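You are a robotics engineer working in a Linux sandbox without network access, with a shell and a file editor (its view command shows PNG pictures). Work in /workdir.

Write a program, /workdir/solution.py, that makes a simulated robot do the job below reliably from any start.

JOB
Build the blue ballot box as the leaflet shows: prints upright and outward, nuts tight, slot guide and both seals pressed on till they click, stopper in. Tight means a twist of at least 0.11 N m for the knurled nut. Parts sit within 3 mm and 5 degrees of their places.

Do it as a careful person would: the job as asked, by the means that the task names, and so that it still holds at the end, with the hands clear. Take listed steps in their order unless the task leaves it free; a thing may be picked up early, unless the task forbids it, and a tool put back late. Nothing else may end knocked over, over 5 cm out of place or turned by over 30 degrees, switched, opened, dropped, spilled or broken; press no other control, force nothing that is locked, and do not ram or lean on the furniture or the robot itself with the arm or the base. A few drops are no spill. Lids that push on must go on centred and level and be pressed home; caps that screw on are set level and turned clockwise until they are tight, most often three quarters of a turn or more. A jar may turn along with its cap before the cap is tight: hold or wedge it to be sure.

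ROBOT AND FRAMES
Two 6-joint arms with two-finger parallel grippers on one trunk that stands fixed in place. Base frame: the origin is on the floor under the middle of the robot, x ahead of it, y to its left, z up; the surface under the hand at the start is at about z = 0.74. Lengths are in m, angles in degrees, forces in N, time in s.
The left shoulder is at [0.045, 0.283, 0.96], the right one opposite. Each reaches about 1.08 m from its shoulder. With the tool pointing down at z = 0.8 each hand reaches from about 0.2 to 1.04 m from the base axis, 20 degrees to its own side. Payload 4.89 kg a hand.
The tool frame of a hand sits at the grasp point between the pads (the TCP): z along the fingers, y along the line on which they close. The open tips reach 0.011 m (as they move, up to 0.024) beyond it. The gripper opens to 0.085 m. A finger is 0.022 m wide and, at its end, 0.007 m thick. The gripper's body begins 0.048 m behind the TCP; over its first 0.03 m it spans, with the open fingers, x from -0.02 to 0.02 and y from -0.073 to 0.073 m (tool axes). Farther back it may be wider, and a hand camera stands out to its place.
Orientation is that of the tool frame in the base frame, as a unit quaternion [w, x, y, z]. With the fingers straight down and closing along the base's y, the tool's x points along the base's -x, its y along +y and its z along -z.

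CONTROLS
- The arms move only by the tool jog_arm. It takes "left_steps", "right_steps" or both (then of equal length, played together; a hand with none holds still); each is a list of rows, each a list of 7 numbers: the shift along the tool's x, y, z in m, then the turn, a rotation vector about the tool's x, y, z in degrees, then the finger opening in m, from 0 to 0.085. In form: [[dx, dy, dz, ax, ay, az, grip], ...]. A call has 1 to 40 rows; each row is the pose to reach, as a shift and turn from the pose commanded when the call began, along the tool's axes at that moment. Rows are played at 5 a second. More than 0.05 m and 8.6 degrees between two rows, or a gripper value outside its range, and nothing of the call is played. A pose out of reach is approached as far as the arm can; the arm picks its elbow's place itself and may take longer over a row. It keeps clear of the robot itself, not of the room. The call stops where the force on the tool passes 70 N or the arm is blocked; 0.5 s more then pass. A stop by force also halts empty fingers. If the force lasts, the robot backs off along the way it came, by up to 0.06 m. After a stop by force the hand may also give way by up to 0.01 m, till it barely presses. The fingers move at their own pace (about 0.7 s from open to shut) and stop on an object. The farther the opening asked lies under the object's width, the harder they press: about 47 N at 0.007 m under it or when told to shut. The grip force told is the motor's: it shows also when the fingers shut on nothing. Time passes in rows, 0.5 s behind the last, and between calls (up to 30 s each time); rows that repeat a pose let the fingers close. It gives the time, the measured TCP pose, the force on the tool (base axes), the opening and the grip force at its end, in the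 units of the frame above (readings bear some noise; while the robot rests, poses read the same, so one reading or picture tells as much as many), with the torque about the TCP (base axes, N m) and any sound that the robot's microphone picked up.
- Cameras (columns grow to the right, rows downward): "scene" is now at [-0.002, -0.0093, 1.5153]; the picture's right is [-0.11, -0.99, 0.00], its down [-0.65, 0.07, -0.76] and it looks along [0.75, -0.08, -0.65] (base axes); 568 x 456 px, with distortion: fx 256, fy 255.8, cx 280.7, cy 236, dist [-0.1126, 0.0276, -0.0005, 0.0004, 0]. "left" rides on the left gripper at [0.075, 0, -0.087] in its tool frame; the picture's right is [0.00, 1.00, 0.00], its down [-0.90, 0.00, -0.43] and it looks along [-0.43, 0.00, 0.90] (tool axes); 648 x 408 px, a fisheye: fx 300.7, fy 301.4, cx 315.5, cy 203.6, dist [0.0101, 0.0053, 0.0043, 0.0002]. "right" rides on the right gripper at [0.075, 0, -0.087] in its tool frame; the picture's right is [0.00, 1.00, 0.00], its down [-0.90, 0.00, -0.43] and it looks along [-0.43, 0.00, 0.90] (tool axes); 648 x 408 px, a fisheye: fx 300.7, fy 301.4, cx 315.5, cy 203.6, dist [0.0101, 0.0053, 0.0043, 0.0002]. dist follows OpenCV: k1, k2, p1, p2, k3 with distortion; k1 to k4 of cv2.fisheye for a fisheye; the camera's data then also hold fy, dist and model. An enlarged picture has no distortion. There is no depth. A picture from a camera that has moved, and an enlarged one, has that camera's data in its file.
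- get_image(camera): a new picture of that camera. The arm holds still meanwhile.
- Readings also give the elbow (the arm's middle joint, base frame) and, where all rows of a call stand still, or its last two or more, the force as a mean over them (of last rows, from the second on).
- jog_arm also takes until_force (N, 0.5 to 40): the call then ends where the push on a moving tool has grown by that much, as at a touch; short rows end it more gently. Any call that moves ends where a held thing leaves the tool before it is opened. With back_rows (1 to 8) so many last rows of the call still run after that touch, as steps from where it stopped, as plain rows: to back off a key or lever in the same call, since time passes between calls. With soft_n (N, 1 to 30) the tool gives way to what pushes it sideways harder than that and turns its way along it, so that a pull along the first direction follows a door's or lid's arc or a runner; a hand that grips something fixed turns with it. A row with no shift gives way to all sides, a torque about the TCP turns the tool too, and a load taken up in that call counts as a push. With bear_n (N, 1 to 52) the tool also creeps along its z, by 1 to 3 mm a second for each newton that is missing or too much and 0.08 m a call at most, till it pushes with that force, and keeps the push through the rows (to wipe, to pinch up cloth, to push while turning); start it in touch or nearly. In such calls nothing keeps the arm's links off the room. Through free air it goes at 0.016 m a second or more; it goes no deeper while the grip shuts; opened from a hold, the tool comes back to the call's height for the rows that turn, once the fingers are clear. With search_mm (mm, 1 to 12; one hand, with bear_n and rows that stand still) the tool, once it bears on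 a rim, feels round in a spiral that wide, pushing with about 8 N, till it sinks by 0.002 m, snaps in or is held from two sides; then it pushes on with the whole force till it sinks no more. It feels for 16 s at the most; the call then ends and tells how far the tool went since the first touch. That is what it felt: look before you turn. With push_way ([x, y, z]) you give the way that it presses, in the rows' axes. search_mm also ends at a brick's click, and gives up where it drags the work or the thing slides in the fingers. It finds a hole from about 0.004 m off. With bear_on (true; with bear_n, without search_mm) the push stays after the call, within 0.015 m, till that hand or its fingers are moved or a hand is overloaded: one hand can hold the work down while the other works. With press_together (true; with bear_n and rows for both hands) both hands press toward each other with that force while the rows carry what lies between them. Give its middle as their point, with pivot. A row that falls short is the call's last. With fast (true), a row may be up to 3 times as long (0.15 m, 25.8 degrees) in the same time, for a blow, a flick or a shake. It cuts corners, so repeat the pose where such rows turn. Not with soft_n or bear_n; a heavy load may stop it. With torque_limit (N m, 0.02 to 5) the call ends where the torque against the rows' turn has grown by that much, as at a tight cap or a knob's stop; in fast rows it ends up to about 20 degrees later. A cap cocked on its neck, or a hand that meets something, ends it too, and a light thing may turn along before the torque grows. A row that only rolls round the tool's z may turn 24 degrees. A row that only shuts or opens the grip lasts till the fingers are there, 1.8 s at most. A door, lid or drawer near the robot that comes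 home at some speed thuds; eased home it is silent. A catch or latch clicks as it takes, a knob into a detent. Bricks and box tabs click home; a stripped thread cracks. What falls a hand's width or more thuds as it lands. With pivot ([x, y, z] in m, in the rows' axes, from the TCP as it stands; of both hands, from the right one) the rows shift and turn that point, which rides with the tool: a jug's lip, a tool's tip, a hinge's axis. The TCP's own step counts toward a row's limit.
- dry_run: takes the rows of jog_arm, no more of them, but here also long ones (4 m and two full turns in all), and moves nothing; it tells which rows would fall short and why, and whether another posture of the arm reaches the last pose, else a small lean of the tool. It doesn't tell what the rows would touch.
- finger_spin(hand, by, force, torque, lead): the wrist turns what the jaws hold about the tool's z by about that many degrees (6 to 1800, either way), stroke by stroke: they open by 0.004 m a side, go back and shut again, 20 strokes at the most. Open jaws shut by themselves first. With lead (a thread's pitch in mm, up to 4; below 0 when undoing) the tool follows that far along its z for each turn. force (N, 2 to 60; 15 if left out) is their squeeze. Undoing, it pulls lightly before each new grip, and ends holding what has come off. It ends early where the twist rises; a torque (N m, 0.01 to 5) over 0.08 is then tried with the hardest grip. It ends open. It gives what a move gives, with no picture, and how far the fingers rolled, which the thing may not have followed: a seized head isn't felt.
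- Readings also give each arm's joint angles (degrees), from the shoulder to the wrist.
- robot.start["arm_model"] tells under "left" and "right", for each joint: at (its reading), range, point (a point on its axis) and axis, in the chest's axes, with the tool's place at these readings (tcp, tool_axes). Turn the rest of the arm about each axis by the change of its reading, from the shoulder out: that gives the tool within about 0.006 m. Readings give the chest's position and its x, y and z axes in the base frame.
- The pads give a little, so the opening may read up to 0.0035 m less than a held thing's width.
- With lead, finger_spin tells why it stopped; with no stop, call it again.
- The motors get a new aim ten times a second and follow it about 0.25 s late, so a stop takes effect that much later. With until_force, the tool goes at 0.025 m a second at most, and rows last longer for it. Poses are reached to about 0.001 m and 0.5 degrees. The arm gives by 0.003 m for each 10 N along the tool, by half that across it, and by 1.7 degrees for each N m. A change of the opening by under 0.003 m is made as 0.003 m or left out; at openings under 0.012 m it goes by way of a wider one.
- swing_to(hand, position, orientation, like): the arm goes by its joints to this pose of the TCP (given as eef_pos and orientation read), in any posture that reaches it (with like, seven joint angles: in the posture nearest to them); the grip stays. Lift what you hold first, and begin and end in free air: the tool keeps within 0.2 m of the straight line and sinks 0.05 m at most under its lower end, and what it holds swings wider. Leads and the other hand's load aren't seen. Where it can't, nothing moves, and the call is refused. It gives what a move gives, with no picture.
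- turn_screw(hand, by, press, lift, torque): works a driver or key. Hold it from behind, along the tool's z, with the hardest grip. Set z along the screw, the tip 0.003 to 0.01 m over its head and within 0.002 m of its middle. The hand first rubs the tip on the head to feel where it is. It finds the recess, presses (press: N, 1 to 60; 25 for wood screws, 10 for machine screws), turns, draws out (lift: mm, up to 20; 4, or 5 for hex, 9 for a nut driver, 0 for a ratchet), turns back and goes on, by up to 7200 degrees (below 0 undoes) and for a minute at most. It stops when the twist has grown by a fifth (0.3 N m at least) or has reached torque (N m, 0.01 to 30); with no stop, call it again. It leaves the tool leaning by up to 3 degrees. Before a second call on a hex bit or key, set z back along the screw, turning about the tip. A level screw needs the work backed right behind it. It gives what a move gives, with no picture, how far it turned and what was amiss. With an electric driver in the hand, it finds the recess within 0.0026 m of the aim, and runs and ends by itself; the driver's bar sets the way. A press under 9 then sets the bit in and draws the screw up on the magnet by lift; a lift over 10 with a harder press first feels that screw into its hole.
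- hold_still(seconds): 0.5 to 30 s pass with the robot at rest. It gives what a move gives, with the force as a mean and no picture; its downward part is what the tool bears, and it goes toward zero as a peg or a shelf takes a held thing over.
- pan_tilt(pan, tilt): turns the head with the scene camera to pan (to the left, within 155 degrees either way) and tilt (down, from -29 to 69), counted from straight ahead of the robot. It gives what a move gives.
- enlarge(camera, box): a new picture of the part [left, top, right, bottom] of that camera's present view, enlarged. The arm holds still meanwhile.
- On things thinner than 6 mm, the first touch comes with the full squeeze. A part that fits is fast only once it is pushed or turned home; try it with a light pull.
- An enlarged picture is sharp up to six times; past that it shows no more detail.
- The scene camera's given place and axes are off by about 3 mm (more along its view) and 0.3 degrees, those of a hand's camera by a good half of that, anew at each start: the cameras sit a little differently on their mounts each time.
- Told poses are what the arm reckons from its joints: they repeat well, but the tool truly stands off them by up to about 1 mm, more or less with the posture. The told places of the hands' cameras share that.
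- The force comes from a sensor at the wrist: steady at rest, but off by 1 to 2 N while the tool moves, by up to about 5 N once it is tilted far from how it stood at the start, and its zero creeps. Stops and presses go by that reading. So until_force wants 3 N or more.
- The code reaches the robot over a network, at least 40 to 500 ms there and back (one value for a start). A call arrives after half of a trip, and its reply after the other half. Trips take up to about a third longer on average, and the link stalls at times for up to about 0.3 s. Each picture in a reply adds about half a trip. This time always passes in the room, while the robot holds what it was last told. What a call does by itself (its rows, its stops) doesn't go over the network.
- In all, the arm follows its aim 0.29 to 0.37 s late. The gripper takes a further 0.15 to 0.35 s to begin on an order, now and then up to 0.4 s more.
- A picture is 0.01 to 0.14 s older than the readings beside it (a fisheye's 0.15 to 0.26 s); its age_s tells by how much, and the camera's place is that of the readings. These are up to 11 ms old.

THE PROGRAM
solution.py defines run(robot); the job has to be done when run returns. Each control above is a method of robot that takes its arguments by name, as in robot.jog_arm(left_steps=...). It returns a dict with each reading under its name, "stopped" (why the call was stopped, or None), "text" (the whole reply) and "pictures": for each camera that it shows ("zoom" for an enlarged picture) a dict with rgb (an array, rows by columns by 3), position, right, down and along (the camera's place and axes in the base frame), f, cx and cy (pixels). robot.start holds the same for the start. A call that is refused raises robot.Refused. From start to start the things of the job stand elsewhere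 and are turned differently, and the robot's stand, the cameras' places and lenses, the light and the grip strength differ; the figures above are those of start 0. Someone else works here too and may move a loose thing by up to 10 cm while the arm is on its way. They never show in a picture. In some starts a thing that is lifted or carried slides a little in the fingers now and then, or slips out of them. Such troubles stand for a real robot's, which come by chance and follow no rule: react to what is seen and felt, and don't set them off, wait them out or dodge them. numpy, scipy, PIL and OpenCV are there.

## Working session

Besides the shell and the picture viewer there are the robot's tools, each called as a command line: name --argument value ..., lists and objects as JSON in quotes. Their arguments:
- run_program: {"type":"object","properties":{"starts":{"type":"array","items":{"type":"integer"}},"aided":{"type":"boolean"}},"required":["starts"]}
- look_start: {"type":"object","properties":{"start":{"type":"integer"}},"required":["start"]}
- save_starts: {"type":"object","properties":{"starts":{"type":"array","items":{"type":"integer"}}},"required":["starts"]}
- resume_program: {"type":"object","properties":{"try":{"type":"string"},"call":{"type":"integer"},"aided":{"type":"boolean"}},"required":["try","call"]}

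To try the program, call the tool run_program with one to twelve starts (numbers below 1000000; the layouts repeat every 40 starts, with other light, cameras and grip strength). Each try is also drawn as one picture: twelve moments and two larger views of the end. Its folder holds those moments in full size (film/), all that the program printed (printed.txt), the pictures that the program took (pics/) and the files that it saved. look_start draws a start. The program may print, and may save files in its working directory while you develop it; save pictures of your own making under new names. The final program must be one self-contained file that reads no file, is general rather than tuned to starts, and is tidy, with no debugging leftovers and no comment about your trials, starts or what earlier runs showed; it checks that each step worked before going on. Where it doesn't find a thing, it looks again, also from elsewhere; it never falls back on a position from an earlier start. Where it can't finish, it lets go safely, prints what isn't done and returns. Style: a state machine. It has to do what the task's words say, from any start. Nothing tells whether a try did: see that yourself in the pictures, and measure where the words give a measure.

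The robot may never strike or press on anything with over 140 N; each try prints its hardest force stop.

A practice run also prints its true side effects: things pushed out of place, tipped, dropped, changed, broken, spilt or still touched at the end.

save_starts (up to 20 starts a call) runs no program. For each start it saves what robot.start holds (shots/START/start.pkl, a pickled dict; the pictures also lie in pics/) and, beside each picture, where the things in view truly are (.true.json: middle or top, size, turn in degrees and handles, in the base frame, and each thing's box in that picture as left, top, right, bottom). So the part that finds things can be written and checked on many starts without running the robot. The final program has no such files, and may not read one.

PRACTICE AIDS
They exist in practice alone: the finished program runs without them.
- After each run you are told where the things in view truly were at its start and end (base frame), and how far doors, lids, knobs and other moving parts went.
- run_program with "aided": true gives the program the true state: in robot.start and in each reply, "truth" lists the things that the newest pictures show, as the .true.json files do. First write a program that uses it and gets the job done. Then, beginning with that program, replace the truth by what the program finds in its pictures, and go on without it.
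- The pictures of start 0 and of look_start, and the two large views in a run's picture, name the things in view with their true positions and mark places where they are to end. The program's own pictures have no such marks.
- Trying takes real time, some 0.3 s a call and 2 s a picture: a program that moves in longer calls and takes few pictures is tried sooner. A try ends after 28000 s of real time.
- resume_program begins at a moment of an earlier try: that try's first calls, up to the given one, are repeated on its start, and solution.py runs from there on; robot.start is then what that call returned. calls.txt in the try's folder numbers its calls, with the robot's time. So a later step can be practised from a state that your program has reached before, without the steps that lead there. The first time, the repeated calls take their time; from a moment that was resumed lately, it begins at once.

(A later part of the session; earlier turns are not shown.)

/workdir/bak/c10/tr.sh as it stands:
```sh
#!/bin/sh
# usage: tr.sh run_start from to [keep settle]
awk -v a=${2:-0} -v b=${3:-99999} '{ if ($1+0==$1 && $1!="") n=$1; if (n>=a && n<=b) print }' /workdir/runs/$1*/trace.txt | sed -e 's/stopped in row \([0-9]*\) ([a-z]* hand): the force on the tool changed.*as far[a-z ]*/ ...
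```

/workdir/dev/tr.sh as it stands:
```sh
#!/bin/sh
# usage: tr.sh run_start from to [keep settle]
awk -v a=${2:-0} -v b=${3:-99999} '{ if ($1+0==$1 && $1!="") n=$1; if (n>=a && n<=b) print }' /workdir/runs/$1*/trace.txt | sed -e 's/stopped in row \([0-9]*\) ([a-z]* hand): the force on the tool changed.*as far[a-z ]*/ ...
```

```bash
cd /workdir && dev/tr.sh 034_start2033 236 375; cat dev/p2_shapes.py; grep -n "top" dev/p7_plan.py
```

```text
 237 636.4 see v63 other [0.92] [-0.2 1.8 0.6] [-0. 0. -0.3]
 237 636.4 see v63 other [0.96] [0.6 -2.6 0.6] [0. 0. 0.]
 241 652.3 insert -> [0.5 -0.7 -0.6] [-0. -0.1 -0.2] f [0.4 -0.3 3.1]
 244 656.8 see v64 printed [] [0. 0.6 0.4] [0.3 0.2 -0.2]
 244 656.8 == RACK wall 975 cpu 125
 244 656.8 == PANELS wall 975 cpu 125
 244 656.8 == TOP wall 975 cpu 125
 247 665.8 see v65 base [0.88] [-0.2 1.6 -0. ] [-0.1 0.1 -0. ]
 247 665.8 stand_by right top at 0.9601 -0.4931 0.7400 yaw -89.23 lean 0.00 tilt 11 spare 14
 249 671.3 see v66 top [0.9] [1.1 -0. 0. ] [0. -0. 0.]
 251 678.9 pinch -> gap 0.0000
 251 678.9 TROUBLE the fingers missed the top | close_on < lift < pick < fetch < fit < fit_next < step
 251 678.9 == RECOVER wall 992 cpu 127
 253 682.9 find_again top
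 253 682.9 hunt top [0.9612 -0.4931]
 255 686.8 fallen top ['v67'] hints 1 1.76 0.9548 -0.4257 0.7398 yaw 90.82 lean 0.12 cpu 7.3
 255 686.8 inspect top 0.9548 -0.4257 0.7398 yaw 90.82 lean 0.12
 261 708.2 fallen top ['v68', 'v69', 'v70'] hints 1 1.10 0.9558 -0.4256 0.7393 yaw 90.86 lean 0.09 cpu 14.2
 261 708.2 inspect -> 0.9558 -0.4256 0.7393 yaw 90.86 lean 0.09
 261 708.2 hunt -> 0.9558 -0.4256 0.7393 yaw 90.86 lean 0.09
 261 708.2 == TOP wall 1034 cpu 149
 263 726.5 see v71 base [0.87] [0. 0.1 -0.1] [-0. 0.2 -0. ]
 263 726.5 stand_by right top at 0.9558 -0.4256 0.7393 yaw 90.86 lean 0.09 tilt 0 spare 14
 265 731.9 see v72 top [0.64, 0.64] [0.2 0.2 1. ] [0. -0. -0.1]
 267 740.4 pinch -> gap 0.0000
 267 740.4 TROUBLE the fingers missed the top | close_on < lift < pick < fetch < fit < fit_next < step
 267 740.4 == RECOVER wall 1055 cpu 151
 271 748.3 find_again top
 271 748.3 hunt top [0.956 -0.4254]
 273 781.7 fallen top ['v74'] hints 1 1.61 0.9561 -0.4254 0.7395 yaw 90.83 lean 0.40 cpu 8.1
 273 781.7 inspect top 0.9561 -0.4254 0.7395 yaw 90.83 lean 0.40
 280 805.8 fallen top ['v75', 'v76', 'v77'] hints 2 1.14 0.9567 -0.4261 0.7389 yaw 90.89 lean 0.28 cpu 17.0
 280 805.8 inspect -> 0.9567 -0.4261 0.7389 yaw 90.89 lean 0.28
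 280 805.8 hunt -> 0.9567 -0.4261 0.7389 yaw 90.89 lean 0.28
 280 805.8 == TOP wall 1182 cpu 223
 282 826.6 see v78 base [0.93] [-0. -0.2 -0. ] [-0. 0.1 0. ]
 282 826.6 stand_by right top at 0.9567 -0.4261 0.7389 yaw 90.89 lean 0.28 tilt 0 spare 14
 284 832.0 see v79 top [0.7, 0.71] [1. 0.4 1.1] [-0. 0. -0.]
 286 840.1 pinch -> gap 0.0000
 286 840.1 TROUBLE the fingers missed the top | close_on < lift < pick < fetch < fit < fit_next < step
 286 840.1 == RECOVER wall 1204 cpu 225
 288 844.1 find_again top
 288 844.1 hunt top [0.9577 -0.4256]
 290 848.0 fallen top ['v80'] hints 1 1.71 0.9571 -0.4256 0.7394 yaw 90.88 lean 0.37 cpu 8.9
 290 848.0 inspect top 0.9571 -0.4256 0.7394 yaw 90.88 lean 0.37
 297 872.5 fallen top ['v81', 'v82', 'v83'] hints 2 0.99 0.9571 -0.4262 0.7395 yaw 90.86 lean 0.26 cpu 17.0
 297 872.5 inspect -> 0.9571 -0.4262 0.7395 yaw 90.86 lean 0.26
 297 872.5 hunt -> 0.9571 -0.4262 0.7395 yaw 90.86 lean 0.26
 297 872.5 == TOP wall 1256 cpu 251
 299 893.4 see v84 base [0.9] [-0. 0.1 0. ] [-0.1 0.2 -0. ]
 299 893.4 stand_by right top at 0.9571 -0.4262 0.7395 yaw 90.86 lean 0.26 tilt 0 spare 14
 301 898.7 see v85 top [0.65, 0.64] [1.3 0.7 0.4] [0.2 -0. 0. ]
 303 906.9 pinch -> gap 0.0000
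 303 906.9 TROUBLE the fingers missed the top | close_on < lift < pick < fetch < fit < fit_next < step
 303 906.9 == RECOVER wall 1278 cpu 254
 307 914.8 find_again top
 307 914.8 hunt top [0.9584 -0.4254]
 309 948.2 fallen top ['v87'] hints 1 1.70 0.9578 -0.4256 0.7394 yaw 90.90 lean 0.18 cpu 8.5
 309 948.2 inspect top 0.9578 -0.4256 0.7394 yaw 90.90 lean 0.18
 316 972.6 fallen top ['v88', 'v89', 'v90'] hints 2 1.06 0.9580 -0.4264 0.7394 yaw 90.90 lean 0.40 cpu 16.6
 316 972.6 inspect -> 0.9580 -0.4264 0.7394 yaw 90.90 lean 0.40
 316 972.6 hunt -> 0.9580 -0.4264 0.7394 yaw 90.90 lean 0.40
 316 972.6 == TOP wall 1417 cpu 326
 318 993.2 see v91 base [0.94] [0.1 0.1 0. ] [-0. 0.2 0. ]
 318 993.2 stand_by right top at 0.9580 -0.4264 0.7394 yaw 90.90 lean 0.40 tilt 0 spare 14
 320 998.6 see v92 top [0.68, 0.68] [1.4 0.8 0.4] [0.2 -0. 0. ]
 322 1007.1 pinch -> gap 0.0000
 322 1007.1 TROUBLE the fingers missed the top | close_on < lift < pick < fetch < fit < fit_next < step
 322 1007.1 == RECOVER wall 1441 cpu 329
 324 1011.2 find_again top
 324 1011.2 hunt top [0.9594 -0.4256]
 326 1015.0 fallen top ['v93'] hints 1 1.71 0.9593 -0.4255 0.7396 yaw 90.95 lean 0.18 cpu 8.1
 326 1015.0 inspect top 0.9593 -0.4255 0.7396 yaw 90.95 lean 0.18
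 333 1039.1 fallen top ['v94', 'v95', 'v96'] hints 2 1.18 0.9601 -0.4261 0.7389 yaw 91.02 lean 0.24 cpu 14.7
 333 1039.1 inspect -> 0.9601 -0.4261 0.7389 yaw 91.02 lean 0.24
 333 1039.1 hunt -> 0.9601 -0.4261 0.7389 yaw 91.02 lean 0.24
 333 1039.1 == TOP wall 1490 cpu 352
 335 1057.7 see v97 base [0.93] [0.1 -0. 0. ] [-0. 0.1 0. ]
 335 1057.7 stand_by right top at 0.9601 -0.4261 0.7389 yaw 91.02 lean 0.24 tilt 0 spare 14
 337 1063.0 see v98 top [0.69, 0.69] [0.7 0.6 1.1] [0. -0. -0.]
 339 1071.2 pinch -> gap 0.0000
 339 1071.2 TROUBLE the fingers missed the top | close_on < lift < pick < fetch < fit < fit_next < step
 339 1071.2 == RECOVER wall 1512 cpu 354
 343 1079.1 find_again top
 343 1079.1 hunt top [0.9608 -0.4255]
 345 1112.5 fallen top ['v100'] hints 1 1.72 0.9605 -0.4257 0.7394 yaw 91.00 lean 0.30 cpu 7.5
 345 1112.5 inspect top 0.9605 -0.4257 0.7394 yaw 91.00 lean 0.30
 352 1135.9 fallen top ['v101', 'v102', 'v103'] hints 2 1.72 0.9607 -0.4262 0.7397 yaw -89.00 lean 0.46 cpu 14.6
 352 1135.9 inspect -> 0.9607 -0.4262 0.7397 yaw -89.00 lean 0.46
 352 1135.9 hunt -> 0.9607 -0.4262 0.7397 yaw -89.00 lean 0.46
 352 1135.9 == TOP wall 1646 cpu 419
 354 1154.4 see v104 base [0.92] [-0.2 -0.6 0.1] [-0.1 0.2 -0. ]
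 354 1154.4 stand_by right top at 0.9607 -0.4262 0.7397 yaw -89.00 lean 0.46 tilt 11 spare 14
 356 1159.7 see v105 top [0.88] [0.9 0.7 0.1] [0.1 -0.1 0. ]
 358 1166.8 pinch -> gap 0.0086
 361 1173.7 see v106 other [0.89] [0. -0.1 0.1] [0. -0. -0.]
 364 1182.8 ! right row 11 (right hand): touch [1. -0.1 -2.4] z 0.9048 gap 0.0086
 364 1182.8 insert -> [0.6 0.6 -0.4] [-0. -0.1 -0.1] f [1. -0.1 -2.4]
 367 1186.9 see v107 top [0.88] [0.5 0.3 -0.2] [0. -0. 0.]
 367 1186.9 == TOP wall 1684 cpu 422
 367 1186.9 == NUTS wall 1684 cpu 422
 367 1186.9 stand_by right nut at 0.7138 -0.2456 0.7400 yaw 0.00 lean 0.00 tilt 19 spare 14
 369 1192.5 see v108 nut [0.89] [0.5 0.1 -0.3] [0. 0.1 0. ]
 371 1199.6 pinch -> gap 0.0191
 374 1204.9 see v109 top [0.88] [-0.8 -0.3 -0.5] [0.1 0.1 0.1]
 375 1204.9 see v110 other [0.91] [0.1 0.2 -0.2] [-0.6 0.1 0. ]


# ---------------------------------------------------------------- the parts, in mm from their feet

FLOOR, RIM, POST_HIGH, PANEL_HIGH, PLATE, SLOT_Y = 10.0, 16.0, 110.0, 109.0, 4.0, -32.0
SIGNS = [(1, 1), (-1, 1), (-1, -1), (1, -1)]
CORNERS = [(90 * i, 65 * j) for i, j in SIGNS]
PEGS = [-84, -28, 28, 84]
ROD_TIPS = [152.4, 137.5, 152.4, 137.5]


def rod(corner, foot):
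    tip = ROD_TIPS[corner]
    return lathe([(2.5, foot), (2.5, tip - 1.4), (1.5, tip)], *CORNERS[corner], sides=16)


def post_block(i, j):
    rings = [(2.15, 11, 0), (2.15, 11, POST_HIGH - 2), (3.35, 10, POST_HIGH)]
    return Solid(np.vstack([rectangle((a * i, b * i), (a * j, b * j), z) for a, b, z in rings]))


def panel(half):
    rim = [(half - 2.6, 0), (half, 2.6), (half, PANEL_HIGH - 2.6), (half - 2.6, PANEL_HIGH)]
    return Shape([Solid(np.array([(i * x, y, z) for x, z in rim for i in (-1, 1) for y in (-1.5, 1.5)]) * MM)])


def handle():
    bar = apply(at(0, 14 * MM, 34.8 * MM) @ ry(90), lathe([(4.5, -32), (4.5, 32)], sides=16).points)
    return [Solid(bar)] + [lathe([(4.5, PLATE), (4.5, 30)], x, 14, sides=16) for x in (-40, 40)]


RODS = [rod(k, RIM) for k in range(4)]
WALLS = [wall for s in (-1, 1) for wall in (block((101.7 * s, 105.6 * s), 80.6, (0, RIM)),
                                            block(105.6, (76.7 * s, 80.6 * s), (0, RIM)))]
BASE = Shape([block(105.6, 80.6, (0, RIM))] + RODS, [rectangle(101.7, 76.7, RIM)],
             [block(105.6, 80.6, (0, FLOOR))] + WALLS + RODS)
FINISHED = Shape([block(111, 86, (0, 162))])
POST = Shape([post_block(i, j) for i, j in SIGNS] + [lathe([(6, 0), (6, POST_HIGH)])],
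             [circle(3, 0), circle(3, POST_HIGH)], [block(11, 11, (0, POST_HIGH))])
WINDOW, PRINTED = panel(58), panel(83)
TOP = Shape([block(105.5, 80.5, (0, PLATE))] + handle(),
            [circle(3.15, PLATE, x, y) for x, y in CORNERS] + [rectangle(51.2, (SLOT_Y - 8, SLOT_Y + 8), PLATE)],
            [block(105.5, 80.5, (0, PLATE)), block(45, (9, 19), (PLATE, 39.5))])
NUT = Shape([lathe([(9.75, 4.45), (9.75, 13.3), (9.05, 14.05)]), lathe([(7.05, 0), (7.05, 4.45)])],
            [circle(3.2, 0), circle(2.85, 14.05)])
KNURLED = Shape(NUT.solids, NUT.lines + list(np.stack([circle(9.8, z, sides=16)[1:] for z in (5.2, 13)], 1)))
SEAL = Shape([lathe([(8, 0), (8, 15.05), (6, 17.1)])], [circle(2.9, 0)])
GUIDE = Shape([block(55, 14, (7, 19)), block(50.3, 7.4, (0, 7))], [rectangle(45, 4, 19)])
STOPPER = Shape([block(50, 9, (10, 13.2)), block(16.8, 5.8, (13.2, 28), sharp=False), block(44.2, 3.5, (0, 10))])
HOLDER = Shape([block(110, 30, (0, 10))] + [block((x - 3, x + 3), 3, (10, 42), sharp=False) for x in PEGS])
RACK = Shape([block(75, 75, (0, 8)), block((30, 50), 75, (8, 29)), block((-50, -30), 75, (8, 29))])
STAND = Shape([block(55, 20, (0, 5)), block(54, 12, (5, 17))], [rectangle(46, 4.3, 17)])


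def finger_tip(gap):
    """How far the tips reach beyond the grasp point at that opening."""
    return -0.0323 + np.sqrt(0.05715 ** 2 - (gap / 2 - 0.005) ** 2)


def pad_outlines(gap):
    """The edges of both pads that stand out against the table in the hand's own picture."""
    y, z = gap / 2 / MM, finger_tip(gap) / MM
    ends = [[(-10.7, y, z - 34), (-10.7, y, z - 4)], [(-7, y, z), (7, y, z)],
            [(11.3, y + 1, z - 1.15), (11.3, y + 5.5, z - 1.15)], [(11.3, y + 6.4, z - 4), (11.3, y + 6.4, z - 11)]]
    return [np.array(line) * [MM, s * MM, MM] for line in ends for s in (-1, 1)]


@functools.lru_cache(None)
def hand_at(opening):
    """The hand at that opening in mm; its first four boxes are the fingers."""
    y, z = opening / 2, finger_tip(opening * MM) / MM
    pairs = [(11, y, y + 6.5, z - 38, z), (8, y + 6, y + 14, z - 43, z - 4.5),
             (16, y + 1, y + 33, z - 58, z - 41), (20, 4 + y / 2, max(67, y + 33), -95, z - 56)]
    seen = [block(x, (s * inner, s * outer), (back, front)) for x, inner, outer, back, front in pairs for s in (-1, 1)]
    seen += [block(20, 42, (-100, -47))]
    behind = [block(38, 38, (-290, -100)), block((30, 98), 17, (-118, -80)), block((-56, -30), 17, (-120, -82))]
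    return Shape(seen, bulk=seen + behind)


def hand_shape(gap):
    return hand_at(round(gap / MM))
79:    return [thing for kind in ("nut", "seal", "guide", "stopper") for thing in bench.loose(kind)]
86:    lasting = bench.boxes(base, bench.one("top"), *bench.all("post"), *small_parts(bench))
```

View /workdir/runs/034_start2033/film.png

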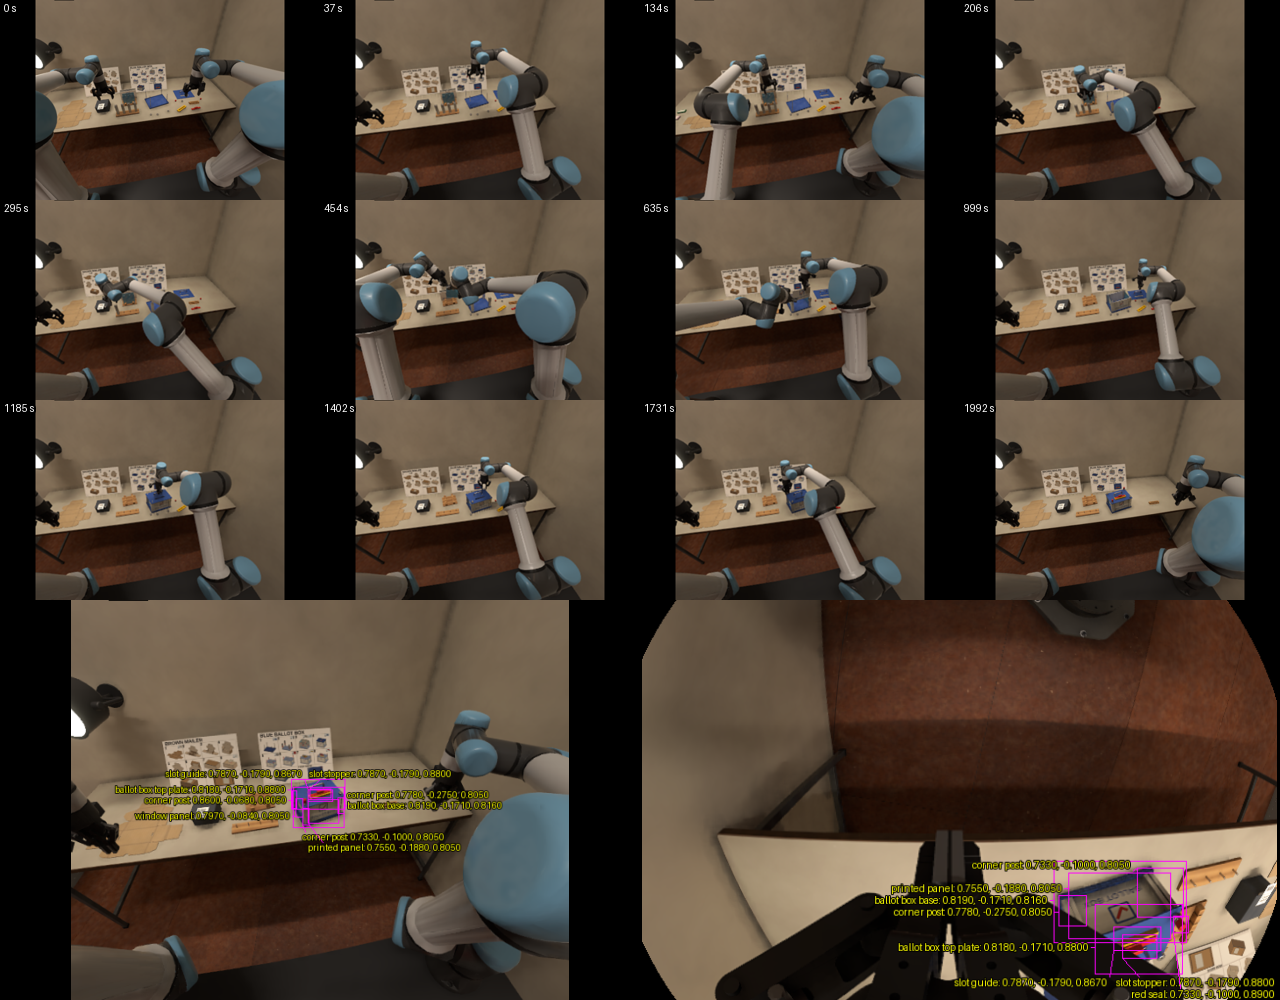

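```bash
cd /workdir && cat dev/p4_find.py dev/p6_bench.py
```

```text
# ---------------------------------------------------------------- finding things

MAP_CORNER, MAP_SIZE = np.array([0.54, -0.85]), (580, 1250)
TINTS = {"blue": ((-2.0, 0.45), (-0.1, 3.0)), "yellow": ((-0.15, -4.0), (0.35, -0.52)),
         "red": ((0.42, -0.35), (3.0, 0.6)), "wood": ((0.1, -0.52), (0.42, -0.12)),
         "teal": ((-0.8, 0.0), (-0.13, 0.42)), "pale": ((-0.1, -0.06), (0.1, 0.25)),
         "table": ((-0.08, -0.08), (0.08, 0.08))}
RESTING = np.array([2 * MM, 2 * MM, 0.4 * MM, 0.15, 0.15, 1.5])
RACK_SLOTS = [at(0, y * MM, 8 * MM) for y in (-54, -18, 18, 54)]
RACK_PANELS = ["window", "window", "printed", "printed"]
SHAPES = {"base": BASE, "post": POST, "window": WINDOW, "printed": PRINTED, "top": TOP, "nut": NUT, "seal": SEAL,
          "guide": GUIDE, "stopper": STOPPER, "holder": HOLDER, "rack": RACK, "stand": STAND}


def from_above(view, image, height):
    """The image as a map of the level that high over the table, at 1 mm a pixel."""
    middle = view.on_level(view.centre, TABLE + height)
    square = middle + 0.05 * np.array([(i, j, 0) for i, j in SIGNS])
    cells = (square[:, :2] - MAP_CORNER) / MM
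    warp = cv2.getPerspectiveTransform(np.float32(view.project(square)), np.float32(cells))
    return cv2.warpPerspective(np.float32(image), warp, MAP_SIZE)


def tinted(view, name):
    """Where the picture has that tint against the table's, and where it is bright enough to tell."""
    logs = np.log(view.smooth + 2)
    ratios, light = logs[..., ::2] - logs[..., 1:2], view.smooth.max(2)
    plain = (norm(ratios - [0.11, -0.18]) < 0.15) & (light > 60)
    if not plain.any():
        return plain, plain
    ratios -= np.median(ratios[plain], 0)
    clear = light > (0.42 if name == "red" else 0.3) * np.median(light[plain])
    return clear & (ratios > TINTS[name][0]).all(2) & (ratios < TINTS[name][1]).all(2), clear


def table_edge(views):
    """How far ahead the table begins."""
    votes = sum(from_above(view, np.dstack([tinted(view, "table")[0], view.rgb[..., 0] >= 0]), 0.0) for view in views)
    plain, seen = votes.sum(0).T
    return MAP_CORNER[0] + np.argmax(plain > 0.5 * seen + 1) * MM


def patches(views, name, height, lengths, widths):
    """Table poses, x along their length, of the patches that have that tint and size (mm)."""
    votes = sum(from_above(view, np.dstack(tinted(view, name)), height) for view in views)
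    mask = cv2.morphologyEx(np.uint8(votes[..., 0] > 0.4 * votes[..., 1] + 0.05), cv2.MORPH_OPEN, np.ones((3, 3)))
    poses = []
    for contour in cv2.findContours(mask, cv2.RETR_EXTERNAL, cv2.CHAIN_APPROX_SIMPLE)[0]:
        middle, size, angle = cv2.minAreaRect(contour)
        if lengths[0] < max(size) < lengths[1] and widths[0] < min(size) < widths[1]:
            poses.append(at(*(MAP_CORNER + np.multiply(middle, MM)), TABLE) @ rz(angle + 90 * (size[1] > size[0])))
    return poses


def bores(views, height, screens):
    """Places of small dark holes with a brighter ring all round, that high over the table and not part of a screen."""
    ring, places = cv2.circle(np.zeros((11, 11), np.uint8), (5, 5), 5, 1), []
    for view in views:
        grey = from_above(view, view.smooth.mean(2), height)
        darkness = (cv2.erode(grey, ring) - cv2.blur(grey, (3, 3))) / (cv2.dilate(grey, ring) + 20)
        for cell in np.argwhere((darkness > 0.22) & (darkness == cv2.dilate(darkness, np.ones((15, 15))))):
            place = at(*(MAP_CORNER + cell[::-1] * MM), TABLE)
            hole = apply(place, [[0, 0, height], [0, 0, height - 12 * MM]])
            if not hidden(hole, view.eye, screens).any() and all(apart(place, other) > 2 * MM for other in places):
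                places.append(place)
    return places


def facing(views, shape, pose, count=2):
    """The views that show most of the shape, the best first."""
    def merit(view):
        uv = view.project(apply(pose, shape.corners))
        return view.inside(uv, 10).mean() - 0.3 * norm(uv.mean(0) - view.centre) / view.size[0]
    ranked = sorted(views, key=merit, reverse=True)[:count]
    return ranked[:1] + [view for view in ranked[1:] if merit(view) > 0.6]


def overlap(view, shape, pose, tint):
    """How well the shape's silhouette agrees with the patch of that tint round it, from 0 to 1."""
    drawn = view.silhouette(shape.solids, pose)
    near = cv2.distanceTransform(1 - drawn, cv2.DIST_L2, 3) < 0.012 / view.pixel(pose[:3, 3])
    patch = tinted(view, tint)[0] & near
    return (patch & drawn).sum() / max(1, (patch | drawn).sum())


def best_fit(views, shape, guesses, screens=(), tint=None):
    """The best of the fits from these pairs of pose and spread, with its share."""
    def merit(fit):
        return fit[1] + (3 * overlap(facing(views, shape, fit[0])[0], shape, fit[0], tint) if tint else 0)
    return max((locate(facing(views, shape, pose), shape, pose, spread, screens) for pose, spread in guesses), key=merit)


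def stopper_guesses(T):
    """It may stand on the table or in its stand, or lie on either side."""
    standing = [(T @ at(z=z * MM), RESTING * [1, 1, 1.5, 6, 10, 1]) for z in (1, 7)]
    lying = [(T @ at(z=9 * MM) @ rx(s * 90) @ at(z=-14 * MM), RESTING * [1, 0.4, 5, 20, 10, 0.1]) for s in (-1, 1)]
    return standing + lying


def candidates(kind, views, screens):
    """For each place where such a thing may be, the poses and spreads worth fitting."""
    if kind in ("base", "top"):
        return [[(T @ rz(turn), RESTING) for turn in (0, 180)[:1 + (kind == "top")]]
                for T in patches(views, "blue", 8 * MM, (190, 250), (140, 195))]
    if kind == "guide":
        return [[(T, RESTING)] for T in patches(views, "yellow", 16 * MM, (90, 130), (15, 45))]
    if kind == "stopper":
        return [stopper_guesses(T) for T in patches(views, "red", 16 * MM, (75, 125), (8, 45))]
    if kind == "seal":
        return [[(T, RESTING)] for T in patches(views, "red", 12 * MM, (10, 30), (9, 24))]
    if kind == "stand":
        return [[(T, RESTING * [2, 2, 1, 1, 1, 2])] for T in patches(views, "wood", 10 * MM, (95, 140), (22, 58))]
    if kind == "nut":
        return [[(T, RESTING * [0.5, 0.5, 1, 1, 1, 0.01])] for T in bores(views, 14 * MM, screens)]
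    if kind == "post":
        return [[(T @ at(z=10 * MM), RESTING * [0.5, 0.5, 1, 2, 2, 15])] for T in bores(views, 120 * MM, screens)]
    wide = RESTING * [8, 8, 1, 1, 1, 5]
    by_foot = [[(T @ rz(turn) @ at(y=y * MM), wide) for turn in range(0, 360, 90) for y in (0, 40)]
               for T in patches(views, "wood", 8 * MM, (135, 215), (60, 215))]
    by_windows = [[(T @ rz(turn) @ at(y=36 * MM), wide) for turn in (0, 180)]
                  for view in views for T in patches([view], "teal", 70 * MM, (90, 170), (25, 140))]
    return by_foot + by_windows


FULL_RACK = Shape(RACK.solids + [SHAPES[kind].moved(slot).solids[0] for slot, kind in zip(RACK_SLOTS, RACK_PANELS)])


def find(kind, views, screens, edge):
    """The poses of all such things in the views, each with the share of its edges seen, the best first."""
    shape = FULL_RACK if kind == "rack" else SHAPES[kind]
    places = [guesses for guesses in candidates(kind, views, screens) if guesses[0][0][0, 3] > edge + 6 * MM]
    tint = "red" if kind == "stopper" else None
    fits = sorted((best_fit(views, shape, guesses, screens, tint) for guesses in places), key=lambda fit: -fit[1])
    return [fit for k, fit in enumerate(fits) if all(apart(fit[0], other[0]) > 12 * MM for other in fits[:k])]


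# ---------------------------------------------------------------- finding what has fallen

ROUND = ("nut", "seal")
PANELS = ("window", "printed")
LOOKS = {**SHAPES, "nut": KNURLED}
TINT_OF = {"seal": "red", "stopper": "red", "guide": "yellow"}
FACES = {"window": ("teal", 0.45), "printed": ("pale", 0.7)}
LEANING = [rx(90), rx(70), rx(45), rx(15), rx(90) @ rz(90) @ rx(-20)]
ATTITUDES = {"post": [ry(0), ry(90), ry(82)], "nut": [ry(0), ry(59), ry(90), ry(180)], "seal": [ry(0), ry(90), ry(180)],
             "guide": [rx(0), rx(47), rx(90), rx(180), ry(90)], "stopper": [rx(0), rx(61), rx(102), rx(180)],
             "top": [rx(0), rx(20), rx(45)], "window": LEANING, "printed": LEANING}


def resting(shape, attitude):
    """The pose in which the shape rests in that attitude, with its middle over the origin."""
    return at(*-apply(attitude, shape.middle)[:2], -apply(attitude, shape.points)[:, 2].min()) @ attitude


def spread_of(kind, pose, shift, rise, turn, tilt):
    """A spread along and about a thing's axes, from those in the level and out of it (mm and degrees)."""
    steep = np.abs(pose[2, :3])
    flat = np.sqrt(np.maximum(0, 1 - steep ** 2))
    turns = np.hypot(steep * turn, flat * tilt) * [1, 1, 0.001 if kind in ROUND else 1]
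    return np.concatenate([np.hypot(flat * shift, steep * rise) * MM, turns])


def sweep(views, kind, ground, count):
    """The likeliest poses of such a thing, in each attitude at each of the best few places, and their pitch in pixels."""
    shape, view = LOOKS[kind], views[0]
    size = norm(shape.high - shape.low)
    pitch = np.clip(size / 25, 2 * MM, 7 * MM)
    middle = view.on_level(view.size / 2, TABLE)
    line = np.arange(-0.22, 0.22, pitch)
    places = ground(middle[:2] + np.stack(np.meshgrid(line, line), -1).reshape(-1, 2))
    pixel = view.pixel(middle)
    window = (int(size / pixel),) * 2
    bends = cv2.blur(norm(view.edge_field(1)), window) - norm(cv2.blur(view.edge_field(1), window))
    places = places[np.all([each.inside(each.project(places)) for each in views], 0)]
    places = places[bends[tuple(np.int32(view.project(places))[:, ::-1].T)] > 0.7 * pixel / size]
    if not len(places):
        return [], pitch / pixel
    shifts = np.zeros((len(places) + 1, 4, 4))
    shifts[:, :3, 3] = places = np.insert(places, (len(places) + 1) // 2, places.mean(0), 0)
    tables = []
    for attitude in ATTITUDES[kind]:
        plumb = abs(attitude[2, 2]) > 0.99
        period = 1 if plumb and kind in ROUND else 180 if plumb else 360
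        poses = [rz(yaw) @ resting(shape, attitude) for yaw in np.arange(0, period, np.degrees(2 * pitch / size))]
        scores = [sum(rank(each, shape, T + shifts, (), pitch / pixel / 2, 70) for each in views) for T in poses]
        tables.append((poses, np.array(scores)))
    best, guesses = np.max([scores.max(0) for _, scores in tables], 0), []
    while len(guesses) < count * len(tables) and best.max() > 0:
        near = norm(places - places[best.argmax()]) < max(0.012, size / 5)
        for poses, scores in tables:
            turn, place = np.unravel_index(np.where(near, scores, -9).argmax(), scores.shape)
            guesses.append(at(*places[place]) @ poses[turn])
        best[near] = 0
    return guesses, pitch / pixel


def evidence(view, kind, pose):
    """How well the edges bear out such a thing there, weighed by the share of the edges near by that it accounts for.

    A lying post counts for less, since any straight edge looks a little like one; a panel's face has to have its tint.
    """
    shape, pixel = LOOKS[kind], view.pixel(pose[:3, 3])
    length = 5 * len(outline(view, shape, pose, ())[0]) * pixel / norm(shape.high - shape.low)
    away = cv2.distanceTransform(1 - view.silhouette(shape.solids, pose), cv2.DIST_L2, 3)
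    edges = norm(view.edge_field(1)) ** 2
    own = edges[away < 2 + MM / pixel].sum() / (edges[away < 8 * MM / pixel].sum() + 1)
    weight = 1 / 3 if kind == "post" and abs(pose[2, 2]) < 0.9 else 1.0
    if kind in FACES:
        (tint, enough), face = FACES[kind], (away == 0) * view.heeded
        weight = min(1.0, (tinted(view, tint)[0] * face).sum() / (face.sum() + 1) / enough) ** 3
    return weight * own ** 2 * length * (rank(view, shape, pose[None], (), 0.35 * MM / pixel)[0] - 0.15)


def in_slot(kind, views, slots, screens):
    """The pose of a panel that stands about as in one of these poses, or None."""
    shape, spread = SHAPES[kind], [4 * MM, 0.8 * MM, 0.5 * MM, 2.0, 0.2, 0.8]
    fits = [locate(views[k:] + views[:k], shape, pose, spread, screens, 1) for pose in slots for k in range(len(views))]
    pose, share = max(fits, key=lambda fit: fit[1], default=(None, 0.0))
    return pose if share > 0.58 else None


def fallen(kind, views, ground, hints):
    """The pose of such a thing, however it lies, and the evidence for it; hints are poses to try besides."""
    shape = SHAPES[kind]

    def weighed(pose, spread, reach, weight):
        pose, share = refine(views, shape, pose, spread, (), reach)
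        return pose, weight * share * np.mean([evidence(view, kind, pose) for view in views])

    def fit(pose, reach):
        loose = spread_of(kind, pose, 5, 5 if len(views) > 1 else 2, 8, 8)
        propped = anneal(views, LOOKS[kind], pose, loose, 0.3 * reach)
        return max(weighed(pose, spread_of(kind, pose, 3, 0.4, 8, 0.15), reach, 1.0),
                   weighed(propped, loose, 0.3 * reach, 0.85), key=lambda fit: fit[1])

    guesses, pitch = sweep(views, kind, ground, 4 if len(views) == 1 else 1)
    guesses += [locate(views, shape, T, spread_of(kind, T, 2, 1.5, 10, 1), (), 2)[0] for T in hints]
    best = max((fit(pose, 1.2 * pitch) for pose in guesses), key=lambda fit: fit[1], default=None)
    if best is None:
        return None, 0.0
    twins = [best[0] @ at(*shape.middle) @ turn @ at(*-shape.middle) for turn in (rx(0), rx(180), ry(180))]
    return max([best] + [fit(pose, 0.6 * pitch) for pose in twins], key=lambda fit: fit[1])


# ---------------------------------------------------------------- the things on the table

COUNTS = {"base": 1, "top": 1, "rack": 1, "post": 4, "guide": 1, "stopper": 1, "stand": 1, "seal": 2, "nut": 4}
SUPPORTS = ("base", "top", "holder", "rack")
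WORK_DEPTH, BARE_DEPTH = 0.47, 0.39
ASKEW = 7
NOTHING = np.zeros((0, 15))
BACKDROP = Shape([block((0, 300), (0, 1800), (50, 300))])
CLUTTER = Shape([block(250, (0, 500), (0, 68))])
SIDE_WALL = Shape([block((0, 1500), (-1200, -925), (0, 2000))]).boxes(np.eye(4))


class Thing:
    """A part or a stand.

    While it is carried, source is where it was taken from, and haunts lists the poses and carriers it could fall back to.
    origin is the pose from which the robot has slid it, in its own frame.
    """

    def __init__(self, kind, pose, carrier=None):
        self.kind, self.shape, self.pose, self.carrier = kind, SHAPES[kind], pose, carrier
        self.haunts, self.fitted = [], False
        self.width, self.source, self.origin = 0.0, pose, np.eye(4)

    def boxes(self):
        return self.shape.boxes(self.pose)

    def spread(self, scale=1.0):
        """How far a fit may take it from where it is thought to be."""
        if self.kind in PANELS and self.carrier:
            return RESTING * [0.5 * scale, 0.5 * scale, 1, 2, 1, 0.5 * scale]
        if lean_of(self.pose) > ASKEW or self.kind in PANELS:
            return spread_of(self.kind, self.pose, 2 * scale, 0.7, 2 * scale, 1.5)
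        if self.kind == "stopper" and not self.fitted:
            return RESTING * [scale, scale, 3, 6, 12, scale]
< truncated lines 282-288 >
...arts for solid in part.solids], [line for part in parts for line in part.lines])


class Bench:
    """What is known of the table and the things on it."""

    def __init__(self):
        self.things = []
        self.edge = MAP_CORNER[0]
        self.behind = self.beside = NOTHING

    def all(self, kind):
        return [thing for thing in self.things if thing.kind == kind]

    def one(self, kind):
        return self.all(kind)[0]

    def loose(self, kind):
        return [thing for thing in self.all(kind) if not thing.fitted]

    def add(self, kind, pose, carrier=None):
        self.things.append(Thing(kind, pose, carrier))
        return self.things[-1]

    def with_riders(self, thing):
        """The thing and all that it carries."""
        return [thing] + [each for rider in self.things if rider.carrier is thing for each in self.with_riders(rider)]

    def move(self, thing, pose):
        """Sets a thing's pose; what it carries and what it is fitted to go along."""
        change = pose @ inv(thing.pose)
        while thing.fitted:
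            thing = thing.carrier
        for each in self.with_riders(thing):
            each.pose = change @ each.pose

    def boxes(self, *without):
        fences = [SIDE_WALL, self.behind, self.beside]
        return np.vstack(fences + [thing.boxes() for thing in self.things if thing not in without])

    def fence(self):
        """Marks off what stands behind the work, where the top plate may lie farthest back, and to the left of it."""
        back = self.edge + WORK_DEPTH
        for top in self.loose("top"):
            x, y, _ = apply(top.pose, TOP.corners).max(0) + 0.04
            self.behind = np.vstack([BACKDROP.boxes(at(back, y, TABLE)), BACKDROP.boxes(at(max(back, x), -0.9, TABLE))])
        for rack in self.all("rack"):
            self.beside = CLUTTER.boxes(at(self.edge + 0.25, rack.pose[1, 3] + 0.17, TABLE))

    def screens(self, *without):
        return [(thing.shape, thing.pose) for thing in self.things if thing not in without]

    def ground(self, spots):
        """The points over these spots on which a falling thing would land, leaving out those off the table."""
        spots = spots[(spots[:, 0] > self.edge - 0.01) & (spots[:, 0] < self.edge + BARE_DEPTH)]
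        points = np.column_stack([spots, np.full(len(spots), TABLE)])
        for thing in self.things:
            if thing.kind in SUPPORTS:
                slab = thing.boxes()[0]
                over = (np.abs((points - slab[:3]) @ slab[6:12].reshape(2, 3).T) < slab[3:5]).all(1)
                points[over, 2] = np.maximum(points[over, 2], slab[2] + slab[5])
        return points

    def find_fallen(self, kind, views, hints=(), mirages=()):
        """The pose of a thing that isn't known yet and the evidence for it; mirages are poses that have proved wrong."""
        slabs, bodies, tint = [], [(SHAPES[kind], pose) for pose in mirages], TINT_OF.get(kind)
        for thing in self.things:
            solids = thing.shape.solids
            if thing.kind in SUPPORTS and not tint:
                slabs.append((Shape(solids[:1], thing.shape.lines), thing.pose))
            if not tint or TINT_OF.get(thing.kind) == tint:
                bodies.append((Shape(solids[thing.kind in SUPPORTS:]), thing.pose))
        back = self.edge + BARE_DEPTH if kind in PANELS else np.inf
        masks = [view.unexplained(slabs, bodies, 0.0 if tint else self.edge, back) for view in views]
        if tint:
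            masks = [mask & (cv2.blur(np.float32(tinted(view, tint)[0]), (9, 9)) > 0.1) for view, mask in zip(views, masks)]
        return fallen(kind, [view.only(mask) for view, mask in zip(views, masks)], self.ground, hints)

    def haunts(self, thing):
        """Where a thing that is lifted could fall back to: its place, or any free one of the same stand."""
        stand = thing.carrier
        if thing.kind in PANELS and stand:
            sites = [slot @ site(x) for slot in RACK_SLOTS for x in range(-36, 37, 12)]
        elif thing.kind == "post" and stand:
            sites = [site(x, 0, 10) for x in PEGS]
        else:
            return [(thing.pose, stand)]
        others = self.boxes(thing, stand)
        poses = [at(*(stand.pose @ T - thing.pose)[:3, 3]) @ thing.pose for T in sites]
        return [(pose, stand) for pose in poses if clearance(thing.shape.boxes(pose), others) > 0]

    def root(self, thing):
        return self.root(thing.carrier) if thing.carrier else thing

    def find_moved(self, root, view):
        """Looks for a carrier with all that it carries within 12 cm of its place; tells if it is elsewhere."""
        family = self.with_riders(root)
        shape, spread, screens = joined(family), RESTING * [5, 5, 1, 1, 1, 8], self.screens(*family)
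        shifts = [(x, y) for x in range(-120, 121, 40) for y in range(-120, 121, 40) if np.hypot(x, y) < 130]
        pose, share = max((locate([view], shape, site(x, y) @ root.pose, spread, screens, 1) for x, y in shifts),
                          key=lambda fit: fit[1])
        moved = share > 0.45 and (apart(pose, root.pose) > 4 * MM or angle_between(pose, root.pose) > 3)
        if moved:
            self.move(root, pose)
        return moved

    def missing(self):
        return [kind for kind, count in COUNTS.items() if len(self.all(kind)) < count]

    def survey(self, views):
        """Finds in these views what isn't known yet."""
        for kind in self.missing():
            for pose, share in find(kind, views, self.screens(), self.edge):
                taken = kind != "stand" and any(apart(pose, thing.pose) < 0.018 for thing in self.things)
                sure = share > (0.42 if kind in ("nut", "rack") else 0.52) and pose[0, 3] < self.edge + WORK_DEPTH
                if sure and not taken and kind in self.missing():
                    self.add(kind, levelled(pose, TABLE) if kind in ("base", "top", "rack") else pose)
        for stopper in self.loose("stopper"):
            seated = any(apart(stand.pose, stopper.pose) < 0.012 for stand in self.all("stand"))
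            if lean_of(stopper.pose) < 2:
                stopper.pose = levelled(stopper.pose, TABLE + 7 * MM * seated)
        if self.all("rack") and not self.all("window"):
            for slot, kind in zip(RACK_SLOTS, RACK_PANELS):
                pose = self.one("rack").pose @ slot
                self.add(kind, pose @ rz(180 * (pose[1, 0] > 0)), self.one("rack"))
        if len(self.loose("post")) == 4 and not self.all("holder"):
            feet = np.array([post.pose[:3, 3] for post in self.all("post")])
            way = np.linalg.svd(feet - feet.mean(0))[2][0]
            guess = at(*feet.mean(0)[:2], TABLE) @ rz(np.degrees(np.arctan2(way[1], way[0])))
            holder = self.add("holder", best_fit(views, HOLDER, [(guess, RESTING * [2, 2, 1, 1, 1, 1])], self.screens())[0])
            for post in self.all("post"):
                post.carrier = holder
        self.fence()


# ---------------------------------------------------------------- grips and seats

STAND_OFF = 0.07
SPARE, SCANT = 14 * MM, 6 * MM
Grip = collections.namedtuple("Grip", "pose width cost spare", defaults=[SPARE])
HANDOVER_INSET = 55
EITHER_WAY = (0, 10, -10, 20, -20, 30, -30, 40)


def pinches(width, low, high, sites, tilts=(0, 10, 20, 30, 40), cost=0.0):
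    """Grips across y at these sites of a part, with the pads covering the heights low to high (mm); the first tilt is best."""
    grips = []
    for tilt in tilts:
        slope, aside = np.radians(abs(tilt)), 0.15 * tilt
        inset = ((high - low) / 2 - (10 - abs(aside)) * np.sin(slope)) / np.cos(slope)
        tool = site(z=(high + low) / 2) @ pointing(0, tilt) @ site(-aside, 0, inset) @ at(z=-finger_tip(width * MM))
        grips += [Grip(T @ tool, width * MM, cost + abs(tilt - tilts[0]) / 30) for T in sites]
    return grips


def all_round(step, T=np.eye(4)):
    return [T @ rz(turn) for turn in range(0, 360, step)]


RIM_SITES = [T for turn, y in ((0, 78.7), (90, 103.7), (180, 78.7), (270, 103.7)) for x in (-30, 0, 30)
             for T in all_round(180, rz(turn) @ site(x, y))]
GRIPS = {
    "base": pinches(3.9, FLOOR + 1.25, RIM, RIM_SITES, (0, -5, 5, -10, 10)),
    "rack": pinches(20, 12, 29, [T for x in (-40, 40) for T in all_round(180, site(x, -58, 0, 90))], (0, 15, 30)),
    "post": pinches(22, 84, 110, all_round(90)),
    "window": pinches(3, 88, 109, [site(14 - 58)], (40, 50)),
    "printed": pinches(3, 88, 109, [site(14 - 83)], (40, 50, 30, 20)),
    "top": [grip for roll in (0, 12, -12, 24, -24)
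            for grip in pinches(9, -15, 15, all_round(180, site(0, 14, 35) @ rx(roll)), (0, 10, 20, 30), abs(roll) / 20)],
    "nut": pinches(19.5, 3.5, 14, all_round(15), EITHER_WAY),
    "seal": pinches(16, 3.5, 15, all_round(15), EITHER_WAY),
    "guide": pinches(28, 9, 19, all_round(180), EITHER_WAY),
    "stopper": pinches(11.6, 14.5, 28, all_round(180), EITHER_WAY),
}
LIFTS = {"base": 0, "rack": 0, "post": 0.045, "window": 0.035, "printed": 0.035, "top": 0.03, "nut": 0.025,
         "seal": 0.025, "guide": 0.025, "stopper": 0.03}


CROSSWISE = {"post": [(axis, 22, (0, 0, z)) for axis in (0, 1) for z in range(11, 100, 11)],
             "nut": [(1, 19.5, (0, 0, 9)), (2, 14, (0, 0, 7))], "seal": [(1, 16, (0, 0, 8)), (2, 17.1, (0, 0, 8.5))],
             "guide": [(axis, width, (x, 0, z)) for axis, width, z in ((1, 28, 13), (2, 19, 9.5)) for x in (-35, 0, 35)],
             "stopper": [(0, 33.6, (0, 0, 21)), (0, 33.6, (0, 0, 24.5)), (1, 11.6, (0, 0, 21))]}
HALFWAY = {"post": [ry(90), ry(-90), rx(90), rx(-90)], "stopper": [rx(102), rx(-102)]}


def turning_grips(thing, attitude, spin):
    """Grips that stay level and off the ground both as the thing lies and in that attitude; spin turns a round one."""
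    ups = np.array([(thing.pose @ rz(spin))[2, :3], attitude[2, :3]])
    grounds = (thing.shape.points @ ups.T).min(0) + [1.4 * MM, 1.4 * MM if lean_of(attitude) < 1 else -2.6 * MM]
    if thing.kind == "stopper":
        ups, grounds = np.vstack([ups, UP]), np.append(grounds, 14.2 * MM)
    grips, shallowest = [], (-6 if thing.kind == "post" else -2.5) * MM
    for (axis, width, spot), way in itertools.product(CROSSWISE[thing.kind], (1, -1)):
        across = way * np.eye(3)[axis]
        if np.abs(ups @ across).max() > 0.45:
            continue
        flat, frame = unit(np.cross(ups[0], across)), site(*spot)
        frame[:3, :3] = np.stack([flat, across, np.cross(flat, across)], 1)
        for lean, aside in itertools.product(range(-60, 61, 15), (0, -3, 3, -6, 6)):
            T = frame @ ry(lean) @ site(aside)
            steep = -ups @ T[:3, 2]
            tips = apply(T, rectangle(11, width / 2 + 13.5, 0))
            deepest = min(7 * MM, ((tips @ ups.T - grounds) / np.maximum(steep, 0.01)).min())
            for inset, spare in ((deepest, SPARE), (deepest, SCANT), (shallowest, SCANT)):
                if steep.min() > 0.3 and deepest > shallowest:
                    cost = 1.5 - inset / (5 * MM) + abs(aside) / 10 + 3 * ((1 - steep) ** 2).sum() + (spare == SCANT)
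                    grips.append(Grip(rz(spin) @ T @ at(z=inset - finger_tip(width * MM)), width * MM, cost, spare))
    return grips


def edge_grips(panel):
    """Grips on a fallen panel's ends and corners; a hand that is steeper than the panel hooks one finger under it."""
    half, grips = panel.shape.high[0] / MM, []
    sites = [site(-half, 0, z) @ ry(90) for z in np.linspace(12, PANEL_HIGH - 12, 5)]
    sites += [site(4 - half, 0, z) @ ry(slant) for z, slant in ((4, 45), (PANEL_HIGH - 4, 135))]
    for end, place, hook, depth in itertools.product(all_round(180), sites, range(-45, 46, 15), (18, 11)):
        slope = np.radians(abs(hook))
        T = end @ place @ site(z=depth / 2) @ rx(hook) @ site(z=depth / 2 * np.cos(slope)) @ at(z=-finger_tip(3 * MM))
        if lean_of(panel.pose @ T @ DOWN) < 66:
            cost = abs(hook) / 20 + (18 - depth) / 5
            grips += [Grip(each, 3 * MM, cost, (depth * np.sin(slope) + 7) * MM) for each in all_round(180, T)]
    return grips


def squared(hold):
    """A panel's pose in the fingers once they have pressed it into their own plane."""
    tips = at(z=finger_tip(3 * MM))
    hold = tips @ rx(-np.degrees(np.arctan(hold[2, 1] / hold[1, 1]))) @ inv(tips) @ hold
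    return at(y=-hold[1, 3]) @ hold


def taking_over(kind):
    """The right hand's grip on a panel, near enough to one end for its camera to see that edge."""
    return pinches(3, 88, 109, [site(SHAPES[kind].high[0] / MM - HANDOVER_INSET, turn=180)], (0,))[0]


def approach(T):
    """The poses that a hand passes when it comes to T along its fingers."""
    return [T @ at(z=-d) for d in (0, 0.02, 0.045, STAND_OFF)]


def lifting(kind, T):
    """The poses that a hand passes when it grips such a part at T and lifts it."""
    return approach(T) + [at(z=LIFTS[kind]) @ T]


class Seat:
    """Where a part belongs on its host, and how far above that it enters and first comes to rest (mm)."""

    def __init__(self, kind, host, pose, symmetry, entry, rest=0.0, corner=None):
        self.kind, self.host, self.pose, self.symmetry, self.corner = kind, host, pose, symmetry, corner
        self.entry, self.rest = entry * MM, rest * MM
        self.hover = self.entry + (12 if corner is None else 22) * MM
        self.push = {"post": 8, "nut": 10, "seal": 12, "stopper": 16}.get(kind, 4)
        self.part = None
        self.done = False

    def poses(self, bench):
        return all_round(self.symmetry, bench.one(self.host).pose @ self.pose)

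    def way(self, pose):
        """The part's poses from over the seat down into it."""
        return [at(z=self.hover) @ pose, at(z=self.rest) @ pose]

    def holds(self, bench, thing):
        """Whether the thing is taken to rest in this seat."""
        return any(norm((thing.pose - T)[:2, 3]) < 3 * MM and -1.5 * MM < (thing.pose - T)[2, 3] < self.rest + 1.8 * MM
                   and (lean_of(thing.pose) if self.kind in ROUND else angle_between(thing.pose, T)) < ASKEW
                   for T in self.poses(bench))


def box_seats():
    deck = FLOOR + POST_HIGH
    over = deck + PLATE
    rods = [(k, *CORNERS[k], ROD_TIPS[k]) for k in (0, 2, 1, 3)]
    seats = [Seat("post", "base", site(x, y, FLOOR), 90, tip - FLOOR) for k, x, y, tip in rods]
    seats += [Seat("window", "base", rz(turn) @ site(0, -90, FLOOR), 180, POST_HIGH) for turn in (90, 270)]
    seats += [Seat("printed", "base", rz(turn) @ site(0, -65, FLOOR), 360, POST_HIGH) for turn in (0, 180)]
    seats += [Seat("top", "base", site(z=deck), 180, max(ROD_TIPS) - deck)]
    seats += [Seat("nut", "base", site(x, y, over), 45, tip - over, 5, k) for k, x, y, tip in rods]
    seats += [Seat("seal", "base", site(x, y, tip - 9.2), 45, 9.2, 1.1, k) for k, x, y, tip in rods[:2]]
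    seats += [Seat("guide", "top", site(0, SLOT_Y, PLATE - 7), 180, 7, 1.2)]
    return seats + [Seat("stopper", "guide", site(z=9), 180, 10, 2)]
```

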